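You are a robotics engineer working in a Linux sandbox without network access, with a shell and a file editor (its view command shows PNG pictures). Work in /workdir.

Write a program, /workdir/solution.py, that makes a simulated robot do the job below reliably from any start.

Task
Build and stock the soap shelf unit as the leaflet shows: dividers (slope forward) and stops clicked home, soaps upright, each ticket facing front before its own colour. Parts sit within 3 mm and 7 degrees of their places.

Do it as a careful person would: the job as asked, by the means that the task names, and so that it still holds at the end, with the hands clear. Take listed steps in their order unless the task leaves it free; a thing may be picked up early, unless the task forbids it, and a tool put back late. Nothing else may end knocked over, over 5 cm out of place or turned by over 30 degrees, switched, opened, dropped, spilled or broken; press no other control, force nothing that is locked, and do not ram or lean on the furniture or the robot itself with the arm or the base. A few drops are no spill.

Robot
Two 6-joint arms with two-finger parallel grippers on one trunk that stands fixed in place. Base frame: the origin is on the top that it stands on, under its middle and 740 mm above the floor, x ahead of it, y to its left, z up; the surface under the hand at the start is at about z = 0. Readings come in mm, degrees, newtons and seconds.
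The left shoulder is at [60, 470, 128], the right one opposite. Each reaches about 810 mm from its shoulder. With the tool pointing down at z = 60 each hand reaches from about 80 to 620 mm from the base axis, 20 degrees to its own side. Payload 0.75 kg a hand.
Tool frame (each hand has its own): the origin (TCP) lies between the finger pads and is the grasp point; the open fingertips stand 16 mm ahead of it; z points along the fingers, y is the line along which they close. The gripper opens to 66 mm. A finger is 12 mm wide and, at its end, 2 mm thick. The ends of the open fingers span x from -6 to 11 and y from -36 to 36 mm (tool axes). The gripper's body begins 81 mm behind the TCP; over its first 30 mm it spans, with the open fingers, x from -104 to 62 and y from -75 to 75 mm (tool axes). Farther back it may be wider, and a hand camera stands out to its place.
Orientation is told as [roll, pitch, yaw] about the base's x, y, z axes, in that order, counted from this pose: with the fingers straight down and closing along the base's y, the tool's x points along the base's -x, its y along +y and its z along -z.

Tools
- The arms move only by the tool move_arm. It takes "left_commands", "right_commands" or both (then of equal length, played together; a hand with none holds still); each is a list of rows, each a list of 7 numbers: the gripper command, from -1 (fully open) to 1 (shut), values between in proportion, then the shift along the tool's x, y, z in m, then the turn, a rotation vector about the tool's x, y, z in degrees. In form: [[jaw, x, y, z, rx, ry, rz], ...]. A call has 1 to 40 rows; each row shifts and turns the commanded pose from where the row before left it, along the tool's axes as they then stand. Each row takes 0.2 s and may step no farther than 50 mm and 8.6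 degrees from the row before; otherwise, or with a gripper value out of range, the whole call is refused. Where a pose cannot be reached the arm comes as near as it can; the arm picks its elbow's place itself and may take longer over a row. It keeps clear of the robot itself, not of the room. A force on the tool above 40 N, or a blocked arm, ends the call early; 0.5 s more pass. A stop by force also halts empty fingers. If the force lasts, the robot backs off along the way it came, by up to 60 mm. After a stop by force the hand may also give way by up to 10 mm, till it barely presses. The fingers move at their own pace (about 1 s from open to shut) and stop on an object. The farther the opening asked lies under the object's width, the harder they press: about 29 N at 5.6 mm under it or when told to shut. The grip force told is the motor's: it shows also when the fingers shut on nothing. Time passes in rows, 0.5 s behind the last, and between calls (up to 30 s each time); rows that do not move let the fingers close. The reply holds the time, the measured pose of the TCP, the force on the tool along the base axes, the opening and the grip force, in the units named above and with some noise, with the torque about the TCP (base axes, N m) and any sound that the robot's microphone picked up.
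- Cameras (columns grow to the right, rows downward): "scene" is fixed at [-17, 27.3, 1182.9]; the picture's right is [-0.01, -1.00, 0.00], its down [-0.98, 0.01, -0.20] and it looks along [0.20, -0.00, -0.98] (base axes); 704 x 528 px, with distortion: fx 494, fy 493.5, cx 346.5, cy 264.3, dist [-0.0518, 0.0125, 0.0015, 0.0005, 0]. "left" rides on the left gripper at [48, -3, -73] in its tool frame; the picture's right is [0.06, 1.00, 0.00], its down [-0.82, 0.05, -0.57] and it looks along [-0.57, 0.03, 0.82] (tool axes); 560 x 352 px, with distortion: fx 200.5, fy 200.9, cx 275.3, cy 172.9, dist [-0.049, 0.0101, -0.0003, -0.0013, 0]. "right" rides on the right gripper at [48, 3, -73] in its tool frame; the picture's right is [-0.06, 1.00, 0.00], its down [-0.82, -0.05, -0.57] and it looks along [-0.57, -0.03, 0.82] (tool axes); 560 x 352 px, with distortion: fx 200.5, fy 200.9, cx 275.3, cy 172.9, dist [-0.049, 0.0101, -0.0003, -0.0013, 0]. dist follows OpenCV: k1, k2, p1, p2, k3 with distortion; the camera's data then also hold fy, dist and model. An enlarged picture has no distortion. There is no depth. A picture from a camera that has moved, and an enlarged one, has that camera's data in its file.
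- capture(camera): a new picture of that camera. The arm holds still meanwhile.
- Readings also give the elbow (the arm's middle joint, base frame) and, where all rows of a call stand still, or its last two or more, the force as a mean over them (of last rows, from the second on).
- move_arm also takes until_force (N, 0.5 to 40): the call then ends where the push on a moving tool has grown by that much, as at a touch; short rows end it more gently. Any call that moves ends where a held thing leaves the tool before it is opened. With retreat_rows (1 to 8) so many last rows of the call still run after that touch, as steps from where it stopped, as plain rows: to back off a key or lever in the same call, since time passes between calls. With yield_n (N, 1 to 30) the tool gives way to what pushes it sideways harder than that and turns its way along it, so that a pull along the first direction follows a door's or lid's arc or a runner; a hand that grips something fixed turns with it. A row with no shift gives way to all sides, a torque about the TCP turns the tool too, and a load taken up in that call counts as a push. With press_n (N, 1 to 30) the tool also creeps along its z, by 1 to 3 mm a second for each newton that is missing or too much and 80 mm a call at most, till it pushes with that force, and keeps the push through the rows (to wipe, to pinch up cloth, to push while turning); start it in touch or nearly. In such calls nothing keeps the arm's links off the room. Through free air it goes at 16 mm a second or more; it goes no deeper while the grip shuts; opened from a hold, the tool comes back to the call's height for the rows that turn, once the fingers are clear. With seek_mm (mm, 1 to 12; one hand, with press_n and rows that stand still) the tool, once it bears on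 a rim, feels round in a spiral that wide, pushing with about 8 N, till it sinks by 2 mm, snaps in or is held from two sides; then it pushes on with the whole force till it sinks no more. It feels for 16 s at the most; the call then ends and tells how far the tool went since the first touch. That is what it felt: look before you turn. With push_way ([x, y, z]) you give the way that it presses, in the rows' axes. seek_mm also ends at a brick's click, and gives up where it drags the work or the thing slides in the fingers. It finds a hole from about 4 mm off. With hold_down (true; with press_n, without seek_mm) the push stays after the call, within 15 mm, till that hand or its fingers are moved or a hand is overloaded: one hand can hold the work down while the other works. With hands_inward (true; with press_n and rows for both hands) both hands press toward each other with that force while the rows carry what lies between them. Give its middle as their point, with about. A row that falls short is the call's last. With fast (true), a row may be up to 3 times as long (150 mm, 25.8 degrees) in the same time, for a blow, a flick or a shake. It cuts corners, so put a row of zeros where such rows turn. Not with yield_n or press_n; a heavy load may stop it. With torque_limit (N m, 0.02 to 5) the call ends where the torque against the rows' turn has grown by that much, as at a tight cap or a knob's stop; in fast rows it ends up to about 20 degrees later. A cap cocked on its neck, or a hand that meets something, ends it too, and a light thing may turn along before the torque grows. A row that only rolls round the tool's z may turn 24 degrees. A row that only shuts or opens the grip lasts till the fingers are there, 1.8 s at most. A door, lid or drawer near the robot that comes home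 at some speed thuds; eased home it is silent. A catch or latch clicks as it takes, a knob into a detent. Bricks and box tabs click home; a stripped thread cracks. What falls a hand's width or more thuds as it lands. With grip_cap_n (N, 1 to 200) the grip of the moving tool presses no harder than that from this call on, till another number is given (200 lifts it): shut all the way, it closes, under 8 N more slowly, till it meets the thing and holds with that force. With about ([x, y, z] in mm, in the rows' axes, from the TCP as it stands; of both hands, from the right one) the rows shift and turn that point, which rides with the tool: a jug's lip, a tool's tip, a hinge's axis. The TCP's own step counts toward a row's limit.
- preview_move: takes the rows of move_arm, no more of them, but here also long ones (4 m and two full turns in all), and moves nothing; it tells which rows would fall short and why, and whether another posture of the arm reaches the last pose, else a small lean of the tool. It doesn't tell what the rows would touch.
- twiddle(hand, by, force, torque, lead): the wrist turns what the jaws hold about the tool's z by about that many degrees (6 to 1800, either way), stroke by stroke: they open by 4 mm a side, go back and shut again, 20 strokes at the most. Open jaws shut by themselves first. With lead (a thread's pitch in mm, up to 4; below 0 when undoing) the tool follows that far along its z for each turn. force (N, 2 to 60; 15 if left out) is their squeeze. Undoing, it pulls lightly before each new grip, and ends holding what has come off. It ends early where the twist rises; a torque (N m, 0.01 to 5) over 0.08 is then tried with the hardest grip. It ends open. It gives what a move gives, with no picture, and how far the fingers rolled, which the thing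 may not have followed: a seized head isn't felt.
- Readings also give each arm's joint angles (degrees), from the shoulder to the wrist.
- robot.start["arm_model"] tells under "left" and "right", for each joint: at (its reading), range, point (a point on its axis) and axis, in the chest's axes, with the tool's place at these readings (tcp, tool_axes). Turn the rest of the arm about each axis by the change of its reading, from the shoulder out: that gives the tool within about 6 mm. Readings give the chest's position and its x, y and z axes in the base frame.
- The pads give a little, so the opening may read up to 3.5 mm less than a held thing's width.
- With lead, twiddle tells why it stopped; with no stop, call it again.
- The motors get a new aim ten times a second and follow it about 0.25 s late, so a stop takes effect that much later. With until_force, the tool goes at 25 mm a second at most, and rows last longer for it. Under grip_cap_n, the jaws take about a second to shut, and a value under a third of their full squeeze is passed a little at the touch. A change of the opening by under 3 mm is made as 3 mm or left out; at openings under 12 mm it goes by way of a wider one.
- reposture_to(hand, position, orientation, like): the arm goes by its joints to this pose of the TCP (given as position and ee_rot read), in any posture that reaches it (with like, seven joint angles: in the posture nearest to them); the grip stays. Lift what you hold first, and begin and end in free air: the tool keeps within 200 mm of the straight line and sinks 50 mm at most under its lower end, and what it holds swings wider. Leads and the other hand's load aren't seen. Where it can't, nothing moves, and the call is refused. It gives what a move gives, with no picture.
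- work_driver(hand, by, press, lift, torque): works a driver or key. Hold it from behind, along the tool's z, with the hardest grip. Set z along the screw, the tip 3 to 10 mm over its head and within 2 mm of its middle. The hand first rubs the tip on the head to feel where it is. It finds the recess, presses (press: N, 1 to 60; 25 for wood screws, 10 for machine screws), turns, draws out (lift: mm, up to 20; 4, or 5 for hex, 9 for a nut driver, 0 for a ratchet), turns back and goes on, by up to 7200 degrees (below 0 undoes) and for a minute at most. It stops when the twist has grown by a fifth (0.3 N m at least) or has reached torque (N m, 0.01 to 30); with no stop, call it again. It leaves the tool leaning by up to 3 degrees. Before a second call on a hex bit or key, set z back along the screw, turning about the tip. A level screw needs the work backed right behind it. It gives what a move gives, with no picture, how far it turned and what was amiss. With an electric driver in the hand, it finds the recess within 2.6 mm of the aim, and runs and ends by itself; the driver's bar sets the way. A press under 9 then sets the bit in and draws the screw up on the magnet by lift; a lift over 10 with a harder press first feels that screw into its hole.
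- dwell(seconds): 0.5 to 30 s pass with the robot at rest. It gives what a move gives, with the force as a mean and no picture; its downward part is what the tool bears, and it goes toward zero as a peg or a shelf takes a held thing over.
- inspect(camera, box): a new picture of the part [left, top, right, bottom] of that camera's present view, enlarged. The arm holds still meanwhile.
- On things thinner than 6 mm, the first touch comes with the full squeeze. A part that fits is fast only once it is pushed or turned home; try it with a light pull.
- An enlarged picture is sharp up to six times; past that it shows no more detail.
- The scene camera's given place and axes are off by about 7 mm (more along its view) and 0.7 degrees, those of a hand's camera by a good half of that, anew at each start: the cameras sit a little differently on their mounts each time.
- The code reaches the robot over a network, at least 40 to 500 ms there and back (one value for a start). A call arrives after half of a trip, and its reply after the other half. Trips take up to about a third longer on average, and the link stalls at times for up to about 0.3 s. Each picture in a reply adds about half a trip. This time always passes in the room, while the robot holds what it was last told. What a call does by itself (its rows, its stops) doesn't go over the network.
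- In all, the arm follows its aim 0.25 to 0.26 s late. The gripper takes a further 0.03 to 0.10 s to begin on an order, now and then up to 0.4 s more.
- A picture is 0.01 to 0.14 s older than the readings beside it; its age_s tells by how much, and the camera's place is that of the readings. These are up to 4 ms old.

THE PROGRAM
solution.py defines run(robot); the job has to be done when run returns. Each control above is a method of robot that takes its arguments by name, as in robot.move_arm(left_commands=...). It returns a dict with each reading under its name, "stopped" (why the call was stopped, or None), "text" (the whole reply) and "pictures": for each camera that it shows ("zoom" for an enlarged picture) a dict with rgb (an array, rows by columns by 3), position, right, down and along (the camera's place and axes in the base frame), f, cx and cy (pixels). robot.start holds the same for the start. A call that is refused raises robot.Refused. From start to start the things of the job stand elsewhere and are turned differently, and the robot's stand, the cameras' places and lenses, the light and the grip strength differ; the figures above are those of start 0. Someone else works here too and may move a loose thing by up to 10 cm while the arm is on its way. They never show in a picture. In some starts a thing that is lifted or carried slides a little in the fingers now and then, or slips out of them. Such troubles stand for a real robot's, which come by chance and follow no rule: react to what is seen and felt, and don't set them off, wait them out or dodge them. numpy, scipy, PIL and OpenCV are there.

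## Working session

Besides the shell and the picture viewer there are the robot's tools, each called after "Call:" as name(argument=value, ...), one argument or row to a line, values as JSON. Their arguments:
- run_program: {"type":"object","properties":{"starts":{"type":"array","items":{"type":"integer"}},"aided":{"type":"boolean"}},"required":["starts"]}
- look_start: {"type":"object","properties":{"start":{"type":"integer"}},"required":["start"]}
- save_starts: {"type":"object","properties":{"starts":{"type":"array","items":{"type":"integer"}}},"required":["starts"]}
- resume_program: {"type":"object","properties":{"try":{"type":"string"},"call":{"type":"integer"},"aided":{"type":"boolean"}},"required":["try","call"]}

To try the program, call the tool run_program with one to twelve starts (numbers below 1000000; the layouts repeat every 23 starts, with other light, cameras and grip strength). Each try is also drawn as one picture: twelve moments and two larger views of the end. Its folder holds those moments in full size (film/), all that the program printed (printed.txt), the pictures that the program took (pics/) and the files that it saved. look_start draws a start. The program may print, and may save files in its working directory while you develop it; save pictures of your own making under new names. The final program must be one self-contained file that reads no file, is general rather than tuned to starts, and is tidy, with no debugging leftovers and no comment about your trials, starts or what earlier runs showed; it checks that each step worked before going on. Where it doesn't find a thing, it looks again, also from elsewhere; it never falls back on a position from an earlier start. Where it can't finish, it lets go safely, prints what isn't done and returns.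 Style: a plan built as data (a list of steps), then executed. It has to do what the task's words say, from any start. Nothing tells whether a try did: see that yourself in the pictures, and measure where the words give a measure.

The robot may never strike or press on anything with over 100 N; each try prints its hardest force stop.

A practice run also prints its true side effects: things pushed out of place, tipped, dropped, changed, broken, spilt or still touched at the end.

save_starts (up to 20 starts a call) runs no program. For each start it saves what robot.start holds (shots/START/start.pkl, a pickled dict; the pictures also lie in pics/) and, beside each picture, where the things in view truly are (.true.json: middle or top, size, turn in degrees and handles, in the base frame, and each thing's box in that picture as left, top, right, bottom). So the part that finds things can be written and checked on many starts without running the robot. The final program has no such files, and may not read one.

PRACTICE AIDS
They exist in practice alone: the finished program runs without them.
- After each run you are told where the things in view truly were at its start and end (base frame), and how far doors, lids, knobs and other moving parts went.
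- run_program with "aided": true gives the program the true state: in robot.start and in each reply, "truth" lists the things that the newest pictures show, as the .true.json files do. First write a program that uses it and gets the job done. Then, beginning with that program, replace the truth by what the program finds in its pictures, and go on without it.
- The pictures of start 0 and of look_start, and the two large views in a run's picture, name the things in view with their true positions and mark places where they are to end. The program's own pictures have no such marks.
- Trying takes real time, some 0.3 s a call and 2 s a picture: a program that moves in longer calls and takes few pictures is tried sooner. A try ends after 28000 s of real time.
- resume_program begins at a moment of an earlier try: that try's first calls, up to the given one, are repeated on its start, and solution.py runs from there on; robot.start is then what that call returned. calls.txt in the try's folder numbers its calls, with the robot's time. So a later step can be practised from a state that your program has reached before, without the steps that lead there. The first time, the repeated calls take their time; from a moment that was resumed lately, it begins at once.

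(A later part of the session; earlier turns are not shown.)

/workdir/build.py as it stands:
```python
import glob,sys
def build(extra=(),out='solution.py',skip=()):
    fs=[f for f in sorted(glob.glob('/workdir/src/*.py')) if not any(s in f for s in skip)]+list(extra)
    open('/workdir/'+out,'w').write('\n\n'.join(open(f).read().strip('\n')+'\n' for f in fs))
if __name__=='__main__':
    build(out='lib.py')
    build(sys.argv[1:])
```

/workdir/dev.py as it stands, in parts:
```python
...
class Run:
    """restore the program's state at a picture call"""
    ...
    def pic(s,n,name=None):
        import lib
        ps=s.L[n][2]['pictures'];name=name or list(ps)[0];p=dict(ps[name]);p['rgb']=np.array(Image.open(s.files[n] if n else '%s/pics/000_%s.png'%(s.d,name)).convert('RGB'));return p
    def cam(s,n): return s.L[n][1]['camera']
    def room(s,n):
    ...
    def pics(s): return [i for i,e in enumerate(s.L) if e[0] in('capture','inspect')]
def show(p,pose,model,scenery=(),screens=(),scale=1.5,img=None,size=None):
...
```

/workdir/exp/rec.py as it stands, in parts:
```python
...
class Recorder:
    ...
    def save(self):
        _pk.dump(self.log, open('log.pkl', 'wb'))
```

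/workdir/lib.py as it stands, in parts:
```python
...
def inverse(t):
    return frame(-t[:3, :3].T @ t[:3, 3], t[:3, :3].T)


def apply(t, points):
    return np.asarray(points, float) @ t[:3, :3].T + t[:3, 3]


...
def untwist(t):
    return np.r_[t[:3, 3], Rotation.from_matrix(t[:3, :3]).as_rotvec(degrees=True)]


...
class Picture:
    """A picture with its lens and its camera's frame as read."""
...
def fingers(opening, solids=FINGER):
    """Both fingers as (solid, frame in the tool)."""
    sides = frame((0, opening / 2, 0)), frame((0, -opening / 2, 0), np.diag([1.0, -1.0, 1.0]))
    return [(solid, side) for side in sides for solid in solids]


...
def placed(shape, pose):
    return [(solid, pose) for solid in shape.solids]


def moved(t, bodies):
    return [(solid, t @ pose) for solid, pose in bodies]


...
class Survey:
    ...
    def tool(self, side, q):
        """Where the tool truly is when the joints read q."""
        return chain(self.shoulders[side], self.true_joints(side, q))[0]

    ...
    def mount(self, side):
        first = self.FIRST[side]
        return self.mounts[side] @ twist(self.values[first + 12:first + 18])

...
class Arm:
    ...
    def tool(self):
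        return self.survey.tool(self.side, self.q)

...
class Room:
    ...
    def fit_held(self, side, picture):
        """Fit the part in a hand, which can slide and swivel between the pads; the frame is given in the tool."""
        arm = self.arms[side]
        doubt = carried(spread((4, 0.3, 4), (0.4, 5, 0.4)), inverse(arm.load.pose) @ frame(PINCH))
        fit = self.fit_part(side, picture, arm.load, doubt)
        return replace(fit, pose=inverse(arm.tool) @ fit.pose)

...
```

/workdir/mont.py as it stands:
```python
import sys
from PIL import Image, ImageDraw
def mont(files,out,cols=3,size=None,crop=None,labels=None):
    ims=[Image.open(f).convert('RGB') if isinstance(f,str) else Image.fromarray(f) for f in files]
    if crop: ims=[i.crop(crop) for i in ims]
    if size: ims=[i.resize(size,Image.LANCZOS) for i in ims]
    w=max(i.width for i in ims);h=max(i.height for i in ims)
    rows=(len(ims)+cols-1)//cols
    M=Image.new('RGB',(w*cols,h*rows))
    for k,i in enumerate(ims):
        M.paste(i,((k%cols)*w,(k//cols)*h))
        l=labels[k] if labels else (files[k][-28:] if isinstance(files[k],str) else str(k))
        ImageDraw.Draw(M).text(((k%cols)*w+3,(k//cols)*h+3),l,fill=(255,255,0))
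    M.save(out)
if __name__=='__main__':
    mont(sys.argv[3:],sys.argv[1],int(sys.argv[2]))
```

View /workdir/start0/pics/000_scene.png

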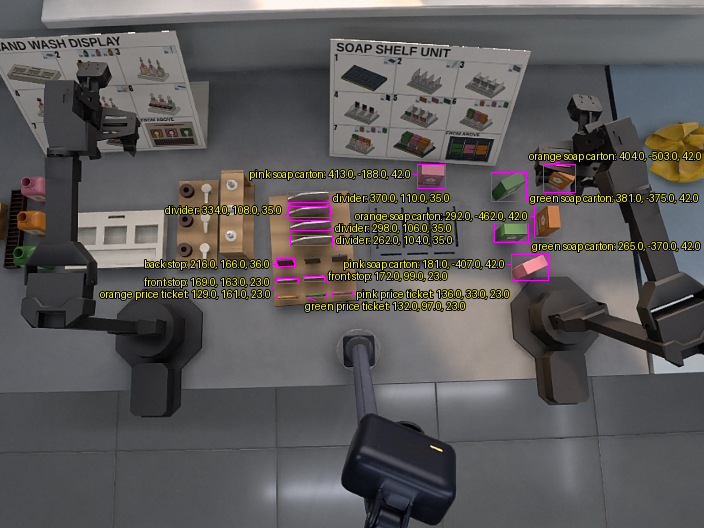

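```bash
cd /workdir && ls runs/013_start7 && cat /tmp/b1.py /tmp/k1.py && sed -n 1,140p runs/013_start7/log.txt | cut -c1-170
```

```text
calls.txt
film
film.png
log.pkl
log.txt
pics
printed.txt
solution.py
import sys,time;sys.path.insert(0,'/workdir')
from dev import *
import lib
for s in sys.argv[1:]:
    r=Run('013_start'+s);lines=open(r.d+'/log.txt').read().split('\n');out=[];t0=time.time()
    for i,l in enumerate(lines):
        if 'part soap' not in l: continue
        n=int(l[:4])
        if r.cam(n)=='scene' or 'fit ' in lines[i-1]: continue
        R=r.room(n);c=r.cam(n);p=lib.Picture(r.pic(n));a=R.arms[c];tool=a.tool
        part=min((q for q in R.parts if q.shape.kind=='soap' and q.holder=='table'),key=lambda q:np.linalg.norm(lib.apply(q.pose,(0,0,70))[:2]-(tool[:2,3]+tool[:2,2]*10)),default=None)
        if part is None: continue
        T=[t for t in r.L[n][2]['truth'] if 'soap' in t['name']]
        if not T: continue
        t=min(T,key=lambda t:np.linalg.norm(t['centre']-lib.apply(part.pose,(0,0,42))))
        if t['tilt']>5 or np.linalg.norm(t['centre']-lib.apply(part.pose,(0,0,42)))>30: continue
        f=R.fit_part(c,p,part,lib.spread((6,6,1.2),(.15,.15,5)))
        e=t['centre']-lib.apply(f.pose,(0,0,42));out.append((n,*e,lib.wrap(t['yaw']+90-lib.yaw_of(f.pose),180),f.share,float(re.search(r'\] \d+ (\S+)',l)[1]) if (re:=__import__('re')) else 0))
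    o=np.array(out);m=np.median(o,0);print(s,len(o),'median',m[1:],'min share',o[:,5].min(),'%.2fs'%((time.time()-t0)/len(o)))
    for x in o:
        if np.abs(x[1:5]-m[1:5]).max()>2.2 or x[5]<.6: print('   ',x)
import re,sys,numpy as np
for s in sys.argv[2:]:
    hops=[];cur=None
    for l in open(f'/workdir/runs/{sys.argv[1]}_start{s}/log.txt'):
        if ' HOP ' in l or 'ONWARD' in l: cur=dict(n=l.split()[0],h=[],kind='',stop=False);hops.append(cur)
        if cur is None: continue
        if 'left the tool' in l and '!!' in l: cur['h'].append('OUT')
        if ' seat ' in l or 'settle' in l and len(cur['h'])>=3: cur['stop']=True
        m=re.search(r'hold \S+ (\D+) \[.*\] \d+ \S+ ?(true-believed \[(.*)\] yaw \S+ tilt (\S+))?',l)
        if m and not cur['stop']:
            cur['kind']=m[1][0]
            if m[2]: v=np.array(m[3].split(),float);cur['h'].append(f'{v[2]:.0f}/{m[4]}')
            else: cur['h'].append('?')
    print(s,' '.join(f"{h['kind']}{h['n']}:{','.join(h['h'])}" for h in hops if h['h']))
   6     9   fit scene base [-1.2  0.1  1.2  0.   0.  -0.6] 1451 0.81
   7     9   fit scene rack [ 2.3 -0.7  0.5 -0.1 -0.2 -0.6] 2004 0.87
   8    14   travel [0.7 0.  1.9 0.  0.  0.1]
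  10    14   fingers right 138 0.97 [ 49.8   5.1 -77.9]
  10    14   fit right base [-6.7 71.7  0.9 -0.3  1.5  0.9] 789 0.49
  10    14   fit right base [-5.6  8.5  0.3  0.1  1.6  1. ] 1382 0.85
  10    14   fit right base [ -4.4 -56.    1.   -0.1   1.8   1.1] 789 0.66
  11    18   travel [-0.6 -0.8 -1.3 -0.2  0.2  0. ]
  12    18   fit right base [-1.8  1.1  0.9 -0.1  0.6  0.3] 1033 0.72
  13    22   travel [-0.7 -0.1 -0.5  0.   0.   0.1]
  14    22   fit right base [ 0.3 -0.5 -0.4 -0.2  0.3 -0.1] 1130 0.69
  16    31   travel [1.4 0.8 1.  0.2 0.  0.2]
  18    31   fingers left 128 1.00 [ 48.6  -2.  -71.7]
  18    31   fit left base [ 4.1 77.7 -2.5  1.9 -1.  -2.5] 814 0.71
  18    31   fit left base [ 1.4 13.6 -5.   1.9 -1.1 -2.5] 1301 0.83
  18    31   fit left base [ -1.4 -50.4  -7.1   1.7  -1.2  -2.5] 1003 0.58
  19    36   travel [-0.5  0.9 -1.   0.1  0.1 -0.1]
  20    36   fit left base [-0.8  0.6 -0.6  0.3 -0.1  0.1] 1039 0.72
  21    39   travel [ 0.7 -0.2  1.9 -0.2  0.1  0. ]
  22    39   fit left base [-0.2  0.2 -0.7  0.1 -0.2  0.1] 1218 0.74
  25    44   part soap [ 0.6 -3.2 -5.7 -0.1 -0.1  2.1] 225 0.68 true-believed [2.  3.1 0. ] yaw 122.0 tilt 0
  26    44   part soap [ 0.1 -1.5 -6.4  0.  -0.1 -4. ] 216 0.75 true-believed [0.6 3.1 0. ] yaw -44.0 tilt 0
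  27    44   part soap [-0.4 -1.7 -4.4 -0.1 -0.8 -1.5] 303 0.73 true-believed [0.3 2.6 0. ] yaw -164.0 tilt 0
  28    44   part soap [ 0.7  0.  -5.6  0.   0.1  5.4] 234 0.71 true-believed [0.4 6.8 0. ] yaw 56.0 tilt 0
  29    44   part soap [-2.1  8.9 -0.9 -0.4  0.2  0.6] 75 0.20 true-believed [-17.1  -1.1   0. ] yaw 122.0 tilt 0
  30    44   part soap [-5.2  0.3 -3.8 -0.8  4.8 -3.9] 210 0.64 true-believed [-2.9  5.5  0. ] yaw -124.0 tilt 0
  30    44 soaps [('g', 346, -318, 32), ('g', 280, -224, 46), ('p', 450, 46, 108), ('p', 331, -442, 145), ('o', 434, -287, 146)]
  30    44 STEP divider 1 from the right
  32    44   part soap [-2.1  8.8 -0.9 -0.5  0.3  0.7] 77 0.21 true-believed [-17.1  -1.1   0. ] yaw 122.0 tilt 0
  32    44 soaps [('g', 346, -318, 32), ('g', 280, -224, 46), ('p', 450, 46, 108), ('p', 331, -442, 145), ('o', 434, -287, 146)]
  32    44 HOP left rack [130.   0.] -> base [ 9.1 32. ] 4/18/-0 yaw -90 7.52
  33    51   travel [-0.1  0.4 -3.1  0.   0.3  0.5]
  34    51   fit left rack [ 1.9 -1.7  0.9 -0.1 -0.1  0.2] 1044 0.90
  34    51   part divider [0.  0.  0.  0.1 0.  0. ] 162 0.93 true-believed [-1.9  2.8  0. ] yaw -170.0 tilt 0
  35    52   go [-1.2  0.3 -2.1 -0.1  0.   0.1]
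  36    52   fit left rack [ 0.2  0.   0.3  0.  -0.1  0.1] 958 0.90
  36    52   part divider [0.  0.  0.2 0.1 0.  0. ] 146 1.00 true-believed [-1.8  2.6  0. ] yaw -170.0 tilt 0
  36    52   settle 0 [-1.1  0.4 -2.  -0.1  0.   0.1] -> [-1.1  0.4 -2.  -0.1  0.   0.1]
  37    54   go [-0.9  0.6  0.3 -0.1 -0.1  0. ]
  38    54   fit left rack [0.4 0.  0.3 0.  0.  0.1] 738 0.90
  38    54   part divider [ 0.  -0.1  0.1  0.   0.1  0. ] 144 1.00 true-believed [-1.9  2.5  0. ] yaw -170.0 tilt 0
  38    54   settle 0 [-0.6  0.7  0.4 -0.1 -0.1  0. ] -> [-0.6  0.7  0.4 -0.1 -0.1  0. ]
  41    58   jaw 0 2.70 32.40 [-0.3 -0.2  0.7 -0.2  0.   0.1]
  42    59   go [ 0.8 -0.8  2.5 -0.2 -0.1  0.1]
  43    59   hold 2.7 divider [-0.1 -0.1  0.5 -0.3  0.   0.1] 109 0.98 true-believed [-1.8  2.6  1.2] yaw -170.0 tilt 0
  43    59   held [ 0.   0.7  0.4 -0.1  0.   0. ]
  44    65   travel [-0.1  1.4  0.1 -0.1  0.  -0.1]
  45    65   fit left base [ 0.2 -0.2 -0.9 -0.1 -0.2  0.1] 799 0.80
  46    65   hold 2.7 divider [ 0.1  0.  -0.4  0.   0.1  0.1] 110 0.99 true-believed [-0.3  3.1 -1.6] yaw -90.0 tilt 0
  47    67   go [-0.1 -0.8  1.7 -0.2  0.   0. ]
  48    67   fit left base [ 0.3 -0.1 -0.1 -0.2 -0.1  0.1] 789 0.84
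  48    67   hold 2.7 divider [-0.1  0.   0.7  0.3  0.   0.1] 109 0.97 true-believed [-0.   2.   0.9] yaw -90.0 tilt 0
  48    67   settle 0 [ 0.2 -0.6  1.7 -0.3  0.1  0. ] -> [ 0.2 -0.6  1.7 -0.3  0.1  0. ]
  49    68   go [-0.3 -0.1 -1.7  0.1  0.1  0. ]
  50    69   push 5 [ 0.5  0.5  4.1 -0.2  0.1  0.1] [ 3.3 -8.3  8. ]
  51    70   push 0 [ 0.1 -0.4  0.1  0.1  0.   0. ] [  8.9 -17.5   5.2]
  51    70   seat True (0, 0) 0.48
  53    72   jaw 13 12.80 0.20 [ 0.1 -0.1  0.3  0.2  0.   0. ]
  54    74   go [ 0.4 -0.2  3.2 -0.3 -0.2  0.1]
  55    74   fit left base [-0.3 -0.7  0.4  0.7 -0.2  0. ] 902 0.76
  55    74   part divider [-0.1 -0.4  0.1  0.4  0.  -0.3] 175 1.00 true-believed [0.3 2.3 1. ] yaw -90.0 tilt 2
  55    74   put [0. 0. 0. 0. 0. 0.]
  57    74   part soap [-2.4 10.4 -0.8 -0.2  0.1 -0.2] 27 0.07 true-believed [-18.9  -0.7   0. ] yaw 122.0 tilt 0
  57    74 soaps [('g', 346, -318, 32), ('g', 280, -224, 46), ('p', 450, 46, 108), ('p', 331, -442, 145), ('o', 434, -287, 146)]
  57    74 HOP right base [ 9.1 32. ] -> base [  9.1 -96. ] 4/18/-0 yaw -90 0.28
  59    86   travel [-0.5 -0.3  0.9 -0.2 -0.1  0.1]
  60    86   fit right base [-1.3 -0.1 -0.4  0.7 -0.4  0.1] 870 0.66
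  60    86   part divider [ 0.1 -0.4 -0.3  0.6 -0.3 -0.1] 142 0.81 true-believed [0.8 3.3 1. ] yaw -90.0 tilt 2
  61    88   go [-0.1  0.5  1.8  0.2 -0.1 -0.1]
  62    88   fit right base [-1.  -0.1  0.1  0.5 -0.2  0. ] 778 0.63
  62    88   part divider [ 0.2 -0.4  0.2  0.4 -0.3 -0.1] 145 0.82 true-believed [1.1 4.  1. ] yaw -90.0 tilt 2
  62    88   settle 0 [-0.1  0.6  1.8  0.1  0.1 -0.2] -> [-0.1  0.6  1.8  0.1  0.1 -0.2]
  63    90   go [-0.5 -0.6 -1.7  0.1  0.  -0.1]
  64    90   fit right base [-0.6  0.  -0.3  0.3  0.   0.1] 587 0.59
  64    90   part divider [ 0.3 -0.4  0.1  0.2 -0.3 -0.1] 144 0.82 true-believed [1.2 4.4 1. ] yaw -90.0 tilt 2
  65    91   settle 1 [-0.2 -0.4 -2.1  0.   0.1 -0.2] -> [-0.1  0.3 -0.6  0.1  0.1  0.2]
  68    94   jaw 0 2.90 33.00 [ 0.3  0.2  0.9 -0.1  0.1  0. ]
  69    96   go [ 0.6  0.5  2.   0.   0.  -0.1]
  70    96   hold 2.7 divider [ 0.2 -0.2  1.9  1.5 -0.4  0. ] 156 0.84 true-believed [1.3 4.3 2.1] yaw -90.0 tilt 2
  70    96   held [ 0.   0.2 -0.6  0.1  0.   0. ]
  71   100   travel [-1.8  1.7 -0.9  0.3  0.  -0.4]
  72   100   fit right base [ 0.3  1.1 -0.1 -0.4  0.2  0.1] 818 0.79
  72   100   hold 2.7 divider [ 0.3 -1.1  0.9  0.1 -0.1  0. ] 144 0.77 true-believed [2.6 4.3 1.1] yaw -90.0 tilt 2
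  73   102   go [ 0.3  1.   0.4  0.  -0.2  0. ]
  74   102   fit right base [-0.1  0.7 -0.1 -0.2  0.3  0.1] 651 0.74
  74   102   hold 2.7 divider [ 0.4 -0.3  1.3  1.1 -0.1 -0.1] 146 0.78 true-believed [2.1 4.7 1. ] yaw -90.0 tilt 2
  74   102   settle 0 [ 0.3  1.1  0.3  0.1 -0.1  0.1] -> [ 0.3  1.1  0.3  0.1 -0.1  0.1]
  75   104   go [ 0.3  0.4 -0.4 -0.1  0.   0. ]
  76   104   push 5 [ 0.5 -0.5  2.9  0.1  0.1  0. ] [3.4 4.6 5.5]
  77   106   !! None snap []
  77   106   push 12 [ 0.6  0.4  1.7 -0.1  0.   0. ] [ 6.9  9.3 19.5]
  78   106   push 0 [ 0.1  0.2  0.  -0.1  0.   0. ] [-0.4  1.7 -3.2]
  78   106   seat True (0, 0) -1.22
  80   108   jaw 13 12.80 0.00 [-0.1  0.   0.   0.   0.   0. ]
  81   110   go [-0.3  0.6  1.8 -0.1  0.   0.1]
  82   110   fit right base [ 0.   0.5  0.1 -0.3  0.   0. ] 931 0.75
  82   110   part divider [-0.3  0.   0.2  0.   0.4 -0.2] 160 0.91 true-believed [1.3 5.3 0. ] yaw -90.0 tilt 0
  82   110   put [0. 0. 0. 0. 0. 0.]
  82   110 STEP END divider 1 from the right True
  82   110 STEP divider 2 from the right
  84   110   part soap [-2.2  9.1 -0.7 -0.3  0.4  0.5] 75 0.20 true-believed [-18.2   2.    0. ] yaw 122.0 tilt 0
  84   110 soaps [('g', 346, -318, 32), ('g', 280, -224, 46), ('p', 450, 46, 108), ('p', 331, -442, 145), ('o', 434, -287, 146)]
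  84   110 HOP left rack [166.   0.] -> base [  9.1 -32. ] 4/18/24 yaw -90 5.05
  86   120   travel [-1.  -0.7 -2.7 -0.2  0.2  0. ]
  87   120   fit left rack [ 1.1 -0.2  0.7  0.1  0.1  0. ] 927 0.88
  87   120   part divider [-0.1  0.   0.1  0.   0.   0. ] 126 1.00 true-believed [-4.5  5.4  0. ] yaw -170.0 tilt 0
  88   121   go [-0.7 -0.6 -0.6 -0.1  0.5  0. ]
  89   121   fit left rack [-0.1  0.2  0.4  0.1  0.   0. ] 788 0.89
  89   121   part divider [-0.1  0.   0.   0.   0.1  0. ] 133 1.00 true-believed [-4.6  5.4  0. ] yaw -170.0 tilt 0
  89   121   settle 0 [-0.9 -0.5 -0.6  0.   0.5  0. ] -> [-0.9 -0.5 -0.6  0.   0.5  0. ]
  90   123   go [ 0.3  0.5 -0.2  0.2  0.   0. ]
  91   123   fit left rack [ 0.1  0.3 -0.1  0.   0.   0.1] 440 0.86
  91   123   part divider [-0.2 -0.1  0.  -0.1  0.1 -0.1] 130 0.94 true-believed [-4.6  5.2  0. ] yaw -170.0 tilt 0
  92   124   settle 1 [ 0.3  1.1 -0.6  0.1 -0.1  0.1] -> [ 0.6 -0.2  0.8 -0.2 -0.2 -0.3]
  95   127   jaw 0 2.70 33.00 [-0.3  0.4  0.  -0.1 -0.1  0.4]
  96   129   go [ 0.1 -1.   2.7 -0.5 -0.5  0. ]
  97   129   hold 2.7 divider [-0.3 -1.1 -0.4 -0.8  0.  -0.1] 109 0.99 true-believed [-4.2  5.1 -0.3] yaw -170.0 tilt 1
  97   129   held [ 0.  -0.5  0.8 -0.3  0.   0. ]
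  98   135   travel [-0.8 -0.2 -2.4  0.1  0.1  0. ]
  99   135   fit left base [-0.9  0.2 -0.6 -0.2  0.   0. ] 755 0.73
 100   135   hold 2.7 divider [ 0.  -1.7 -1.8 -1.6  0.   0. ] 90 0.73 true-believed [ 1.2  3.5 -0.7] yaw -90.0 tilt 0
 101   137   go [-0.5 -0.5  3.1 -0.3  0.  -0.1]
 102   137   fit left base [-0.2  0.2 -0.1 -0.2 -0.1 -0.1] 769 0.74
 102   137   hold 2.7 divider [-0.5 -0.8 -1.2 -0.9  0.1  0.1] 105 0.88 true-believed [ 0.1  3.8 -0.7] yaw -90.0 tilt 0
 104   139   settle 2 [-0.3 -0.4  3.3 -0.4  0.  -0.1] -> [ 0.2  0.   1.5 -0.4 -0.2  0.2]
 105   140   go [-0.7 -0.1 -2.2 -0.1  0.1 -0.2]
 106   141   push 5 [ 2.2  0.5  3.2 -0.2  0.   0.2] [-0.4  2.7  6.5]
 107   142   !! None snap []
 107   142   push 12 [ 0.  -0.1  1.3 -0.2 -0.1  0.1] [-1.7 13.3 11.4]
 108   143   push 0 [ 0.2 -0.4 -0.1 -0.3  0.2  0. ] [-8.8 32.7 -8.7]
 108   143   seat True (0, 0) 0.15
 110   145   jaw 13 12.80 0.00 [-3.9 -2.6 -5.3  0.7 -0.2 -0.1]
 111   148   go [-0.9 -0.3 -1.7  0.3  0.2  0.2]
 112   148   fit left base [-0.4 -0.1  0.  -0.1  0.1 -0.1] 785 0.72
 112   148   part divider [ 0.1  0.   0.2  0.  -0.1  0. ] 132 0.86 true-believed [0.1 4.2 0. ] yaw -90.0 tilt 0
 112   148   put [0. 0. 0. 0. 0. 0.]
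 112   148 STEP END divider 2 from the right True
 112   148 STEP divider 3 from the right
 113   148 soaps [('g', 346, -318, 32), ('g', 280, -224, 46), ('p', 450, 46, 108), ('p', 331, -442, 145), ('o', 434, -287, 146)]
 113   148 HOP left rack [202.   0.] -> base [ 9.1 32. ] 4/18/-0 yaw -90 0.28
```

View /workdir/runs/013_start7/film.png

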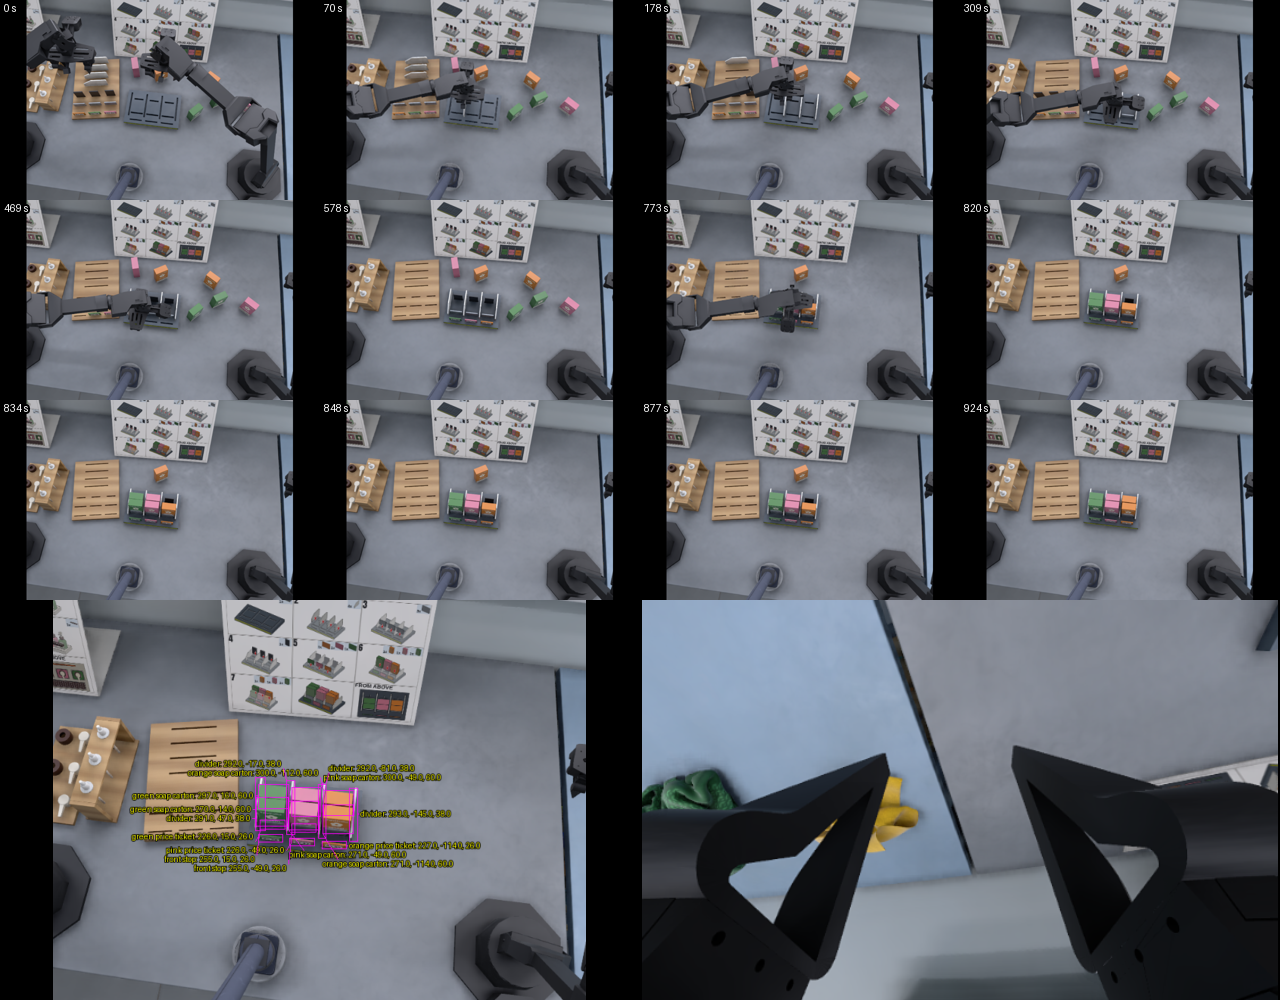

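```bash
cd /workdir && cp -r src /tmp/src_ctx4 && cat runs/013_start7/printed.txt; python3 - <<'E'
import pickle
L=pickle.load(open('/workdir/runs/013_start7/log.pkl','rb'))
for i in (4,5,6,34,77):
    print(i,L[i][0],list(L[i][2].keys()))
print(L[34][2]['text'])
print([ (t['name'],t['centre'],t['yaw'],t['tilt']) for t in L[5][2]['truth']])
E
python3 /tmp/k1.py 013 0 1 2 6 7 9
```

```text
4 reposture_to ['stopped', 'text', 'time', 'left_position', 'left_ee_rot', 'left_ft_force', 'left_ft_torque', 'left_gripper_width', 'left_gripper_force', 'left_joint angles', 'left_elbow', 'right_position', 'right_ee_rot', 'right_ft_force', 'right_ft_torque', 'right_gripper_width', 'right_gripper_force', 'right_joint angles', 'right_elbow', 'chest position', 'chest axes', 'truth', 'pictures']
5 capture ['stopped', 'text', 'taken', 'truth', 'pictures']
6 inspect ['stopped', 'text', '3.88 times; it has an f, cx and cy of its own', 'truth', 'pictures']
34 capture ['stopped', 'text', 'taken', 'truth', 'pictures']
77 move_arm ['stopped', 'time', 'left_position', 'left_ee_rot', 'left_ft_force', 'left_ft_torque', 'left_gripper_width', 'left_gripper_force', 'left_joint angles', 'left_elbow', 'right_position', 'right_ee_rot', 'right_ft_force', 'right_ft_torque', 'right_gripper_width', 'right_gripper_force', 'right_joint angles', 'right_elbow', "right joints allow a turn about the tool's z of", 'chest position', 'chest axes', 'heard', 'truth', 'pictures']
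taken
[('green price ticket', [230.0, 183.0, 23.0], -80.0, 0), ('green soap carton', [346.0, -312.0, 42.0], 122.0, 0), ('green soap carton', [279.0, -220.0, 42.0], -44.0, 0), ('pink price ticket', [241.0, 120.0, 23.0], -80.0, 0), ('pink soap carton', [449.0, 48.0, 42.0], -164.0, 0), ('pink soap carton', [332.0, -436.0, 42.0], 56.0, 0), ('orange price ticket', [219.0, 246.0, 23.0], -80.0, 0), ('orange soap carton', [432.0, -64.0, 42.0], 122.0, 0), ('orange soap carton', [427.0, -279.0, 42.0], -124.0, 0), ('divider', [358.0, 206.0, 35.0], -170.0, 0), ('divider', [393.0, 212.0, 35.0], -170.0, 0), ('divider', [429.0, 219.0, 35.0], -170.0, 0), ('divider', [464.0, 225.0, 35.0], -170.0, 0), ('front stop', [258.0, 253.0, 23.0], -80.0, 0), ('back stop', [305.0, 262.0, 36.0], -80.0, 1), ('front stop', [269.0, 190.0, 23.0], -80.0, 0)]
0 d31:-1/1,-3/0,-2/0 d55:-2/0,-2/0,-2/0 d79:0/0,-0/0,-0/0 d108:0/0,-2/2,-3/2 f136:?,?,? f163:3/1,2/0,2/0 f193:1/0,-0/0,1/0 f219:2/0,0/0,-0/0 b247:?,?,? b274:?,?,? b303:-1/1,-2/0,-2/0 t330:-2/0,-3/0,-3/1 t373:0/1,-4/1,-3/1 t405:1/1,-1/0,0/0 s433:1/0,OUT s463:2/0,1/0,-1/3 s508:1/0,1/0,2/4 s565:17/46,17/46,17/45 s665:2/1,-0/0,2/1 s769:1/0,1/2,1/2 s856:15/18,15/18,16/18 s925:1/0,1/2,1/0
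1 d31:1/0,1/0,1/0 d57:1/0,0/0,1/0 d84:0/0,-1/0,0/0 d110:1/0,-4/1,-3/1 f134:?,?,? f159:-0/0,-1/0,0/0 f184:0/0,-0/0,0/0 b209:?,?,? b236:?,?,? b264:0/0,0/0,0/0 t290:0/0,-2/2,-5/2 t323:1/0,-1/0,0/0 t347:0/0,-6/0,-5/1 t436:-5/0,-4/0 s475:2/0,-0/1,0/0 s518:-0/0,1/3,0/3 s549:1/0,1/0,1/0 s579:-1/0,1/0,0/0 s609:1/0,1/1,2/1 s638:-10/1,-9/0,1/2 s671:1/1,1/1,1/2 s712:2/0,-0/1,0/2
2 d31:-1/0,-5/2,-5/1 d71:0/2,-5/1,-5/1 d97:1/1,-4/2,-4/1 d138:1/1,0/0,0/0 d166:2/1,2/1,2/0 d194:2/1,1/0,2/0 f219:?,?,? f250:1/1,1/3,1/0 f277:1/0,-2/1,0/0 b306:?,?,? b335:?,?,? b365:0/0,1/0,1/0 t394:0/0,-1/0,0/0 t418:1/0,1/0,0/0 t442:-0/0,-1/0,-0/0 t468:1/0,-0/0,1/0 s495:-0/0,1/1,1/1 s548:2/0,2/1,4/2 s606:2/0,0/0,1/0 s638:2/0,2/1,2/1 s668:1/0,-4/1,-4/1 s700:2/0,1/3,1/2
6 d31:-0/1,-9/4,-7/3 d105:-12/2,-12/5 d170:-10/1,-10/0,OUT
7 d32:1/0,-2/0,1/0 d57:2/2,1/2,1/2 d84:-0/1,-1/0,-1/0 d113:1/0,-0/1,1/0 d140:-0/0,0/0,1/0 f168:?,?,? f195:?,?,? f222:1/0,-4/0,-0/0 f250:0/0,-0/0,-1/0 b277:?,?,? b303:?,?,? b334:1/0,-0/0,1/0 t360:1/0,-1/1,1/0 t385:0/1,-0/0,-0/0 t419:0/0,-0/0,1/0 t444:1/0,0/0,1/0 s470:2/0,2/0,2/0 s499:2/0,1/1,3/4 s534:3/0,1/1,1/0 s565:3/0,1/0,2/1 s593:1/0,1/1,2/0 s701:4/0,1/1,2/1
9 d31:1/0,0/0,0/0 d55:-1/2,-1/2,-1/1 d83:0/0,-0/1,-1/0 d110:1/1,-0/0,0/0 d135:1/0,-2/0,-1/0 f161:?,?,? f188:1/1,1/0,1/0 f212:-0/1,-1/0,-0/0 b237:?,?,? b381:?,? b463:?,? t827:0/0,-0/0,-0/0 t851:1/0,0/0,1/0 t877:1/0,-1/0,1/0 t902:0/1,-1/0,-1/0 s927:2/0,1/0,-0/2 s1036:21/55,19/60,12/82 s1060:-10/0,1/1,1/1 s1092:-2/1,1/2,4/5 s1175:17/17,17/17,16/16 s1200:2/1,2/0,2/1 s1231:3/1,-1/0,2/1 s1263:-9/0,1/1,1/1 s1350:2/0,1/0,2/1 s1399:3/0,1/3,2/1
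```

```bash
cd /workdir && python3 build.py && cat > /tmp/c1.py <<'E'
import sys,time;sys.path.insert(0,'/workdir')
from dev import *
import lib
run=sys.argv[1];ims=[];labs=[]
for s in sys.argv[2:]:
    r=Run(run+'_start'+s)
    for n in r.pics():
        c=r.cam(n)
        if r.L[n][0]!='inspect' or c=='scene': continue
        R=r.room(n);a=R.arms[c]
        if a.load is None: continue
        p=lib.Picture(r.pic(n));t0=time.time()
        f=R.fit_held(c,p);part=a.load
        d=lib.untwist(lib.inverse(part.pose)@f.pose)
        T=[t for k in (n,n-1) for t in r.L[k][2]['truth'] if part.shape.kind in t['name']]
        cen=lambda P:lib.apply(a.tool@P,(0,0,part.shape.height/2))
        t=min(T,key=lambda t:np.linalg.norm(t['centre']-cen(part.pose)),default=None)
        tr='' if t is None or np.linalg.norm(t['centre']-cen(part.pose))>30 else 'dz before %.1f after %.1f tilt true %d fit %.1f'%(t['centre'][2]-cen(part.pose)[2],t['centre'][2]-cen(f.pose)[2],t['tilt'],np.degrees(np.arccos((a.tool@f.pose)[2,2])))
        print(s,n,part.shape.kind[:5],d.round(1),f.seen,'%.2f'%f.share,tr)
E
python3 /tmp/c1.py 013 1 2 6
```

```text
1 45 divid [-0.5 -2.7 -0.8 -1.5  0.2 -0.1] 152 0.88 dz before 0.6 after 1.4 tilt true 0 fit 1.2
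1 71 divid [0.4 0.4 0.6 0.8 0.1 0. ] 162 0.91 dz before 0.2 after -0.4 tilt true 0 fit 1.1
1 99 divid [-0.2  0.5 -0.5  0.8  0.2  0. ] 160 0.89 dz before -0.1 after 0.4 tilt true 0 fit 0.8
1 124 divid [ 0.2  0.9 -3.6  1.6  0.1  0. ] 133 0.75 dz before -3.1 after 0.5 tilt true 1 fit 1.8
1 149 front [-0.1 -0.7 -1.9 -0.2  0.4  0.2] 70 0.83 
1 173 front [-0.2 -1.3 -1.4 -1.   0.3  0.1] 70 0.93 dz before -0.7 after 0.7 tilt true 0 fit 1.1
1 198 front [-0.4  0.2 -0.5  0.8  0.3  0.1] 69 0.96 dz before -0.2 after 0.3 tilt true 0 fit 0.9
1 223 back  [ 0.2 -0.1  0.6  0.  -0.2  0.3] 100 0.79 
1 252 back  [-0.  -1.3 -0.7  0.1  0.1  0.3] 84 0.83 
1 278 back  [-0.4 -2.5 -8.6 -0.7  0.6  0.3] 50 0.86 dz before 0.1 after 8.7 tilt true 0 fit 0.7
1 304 ticke [-0.1 -0.4 -2.7  1.7  0.3  0.2] 74 0.99 dz before -2.5 after 0.2 tilt true 2 fit 1.8
1 337 ticke [ 0.3 -0.5 -0.6 -0.1  0.4  0. ] 81 1.00 dz before -1.0 after -0.4 tilt true 0 fit 0.3
1 362 ticke [-0.2  0.  -5.6 -0.5  0.2  0.1] 75 1.00 dz before -5.0 after 0.6 tilt true 0 fit 0.4
2 46 divid [-0.3  1.6 -3.5  4.   0.2  0.1] 130 0.70 dz before -4.1 after -0.5 tilt true 2 fit 4.1
2 113 divid [-0.4  0.  -4.2  1.1  0.1 -0.1] 122 0.66 dz before -3.9 after 0.3 tilt true 2 fit 1.0
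2 181 divid [-0.1 -0.7  1.  -4.1  0.3 -0.2] 125 0.66 dz before 2.5 after 1.6 tilt true 1 fit 4.5
2 208 divid [ 0.2 -0.3  1.1  0.7  0.1 -0.1] 125 0.67 dz before 1.1 after 0.1 tilt true 0 fit 0.6
2 237 front [-0.8  2.1 -2.   1.7  0.2 -0.6] 72 0.94 
2 265 front [-0.1 -5.8 -1.  -4.8  0.  -0.2] 70 0.75 dz before 1.0 after 1.9 tilt true 3 fit 8.2
2 293 front [-0.2  0.5 -1.9 -0.   0.5  0.1] 71 0.97 dz before -1.9 after 0.1 tilt true 1 fit 0.9
2 323 back  [-1.1  5.3 -7.4  4.2  0.5  0. ] 121 0.85 
2 351 back  [-0.2 -3.4 -3.9 -4.3  0.1  0.2] 90 0.77 
2 379 back  [-0.2 -0.  -0.  -0.2 -0.1  0.1] 84 0.82 dz before 0.6 after 0.6 tilt true 0 fit 0.6
2 408 ticke [-0.1  0.2  0.2 -1.7  0.5 -0.2] 68 0.86 dz before -0.2 after -0.4 tilt true 0 fit 2.2
2 458 ticke [-0.2  0.2 -1.7 -0.2  0.6 -0.2] 97 0.94 dz before -1.4 after 0.3 tilt true 0 fit 0.5
2 483 ticke [-0.  -0.3 -0.1  0.2  0.4  0.1] 83 0.95 dz before -0.3 after -0.2 tilt true 0 fit 0.6
6 45 divid [ 0.5  4.  -6.8  4.5  0.1  0. ] 109 0.98 dz before -6.6 after 0.2 tilt true 4 fit 4.8
```

```bash
cd /workdir && cat > /tmp/c2.py <<'E'
import sys,time;sys.path.insert(0,'/workdir')
from dev import *
import lib
ims=[];rs={}
for a in sys.argv[1:]:
    d,n=a.split(':');n=int(n);d='%03d_start%s'%(int(d.split('.')[0]),d.split('.')[1]);r=rs.setdefault(d,None) or Run(d);rs[d]=r
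    R=r.room(n);c=r.cam(n);p=lib.Picture(r.pic(n));A=R.arms[c];f=R.fit_held(c,p)
    M=lib.inverse(R.survey.mount(c))
    im=show(p,M@f.pose,lib.placed(A.load.shape,lib.HERE),[],lib.moved(M,lib.fingers(A.width)),size=700)
    raw=cv2.resize(np.clip(p.rgb*(150/np.percentile(p.rgb,80)),0,255).astype(np.uint8),im.shape[1::-1])
    ims+= [raw,im];print(p.size)
H=max(i.shape[0] for i in ims)
Image.fromarray(np.hstack([np.pad(i,((0,H-i.shape[0]),(0,4),(0,0))) for i in ims])).save('/workdir/m1.png')
E
python3 /tmp/c2.py 13.1:278 13.2:46 13.2:181 13.2:265 13.2:323
```

```text
[560 350]
[560 350]
[560 350]
[560 350]
[560 350]
```

View /workdir/m1.png

```text
read_image /workdir/m1.png failed: ret.returncode=1, ret.stderr=b'convert: the picture is 7040x438 pixels; each side may be at most 4096\n'
```

```bash
cd /workdir && sed -i 's/^H=max.*$//; s/^Image.fromarray.*$/mont(ims,"\/workdir\/m1.png",2)/; s/size=700/size=560/' /tmp/c2.py && python3 /tmp/c2.py 13.1:278 13.2:46 13.2:265 13.2:323 && cat mont.py
```

```text
[560 350]
[560 350]
[560 350]
[560 350]
import sys
from PIL import Image, ImageDraw
def mont(files,out,cols=3,size=None,crop=None,labels=None):
    ims=[Image.open(f).convert('RGB') if isinstance(f,str) else Image.fromarray(f) for f in files]
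    if crop: ims=[i.crop(crop) for i in ims]
    if size: ims=[i.resize(size,Image.LANCZOS) for i in ims]
    w=max(i.width for i in ims);h=max(i.height for i in ims)
    rows=(len(ims)+cols-1)//cols
    M=Image.new('RGB',(w*cols,h*rows))
    for k,i in enumerate(ims):
        M.paste(i,((k%cols)*w,(k//cols)*h))
        l=labels[k] if labels else (files[k][-28:] if isinstance(files[k],str) else str(k))
        ImageDraw.Draw(M).text(((k%cols)*w+3,(k//cols)*h+3),l,fill=(255,255,0))
    M.save(out)
if __name__=='__main__':
    mont(sys.argv[3:],sys.argv[1],int(sys.argv[2]))
```

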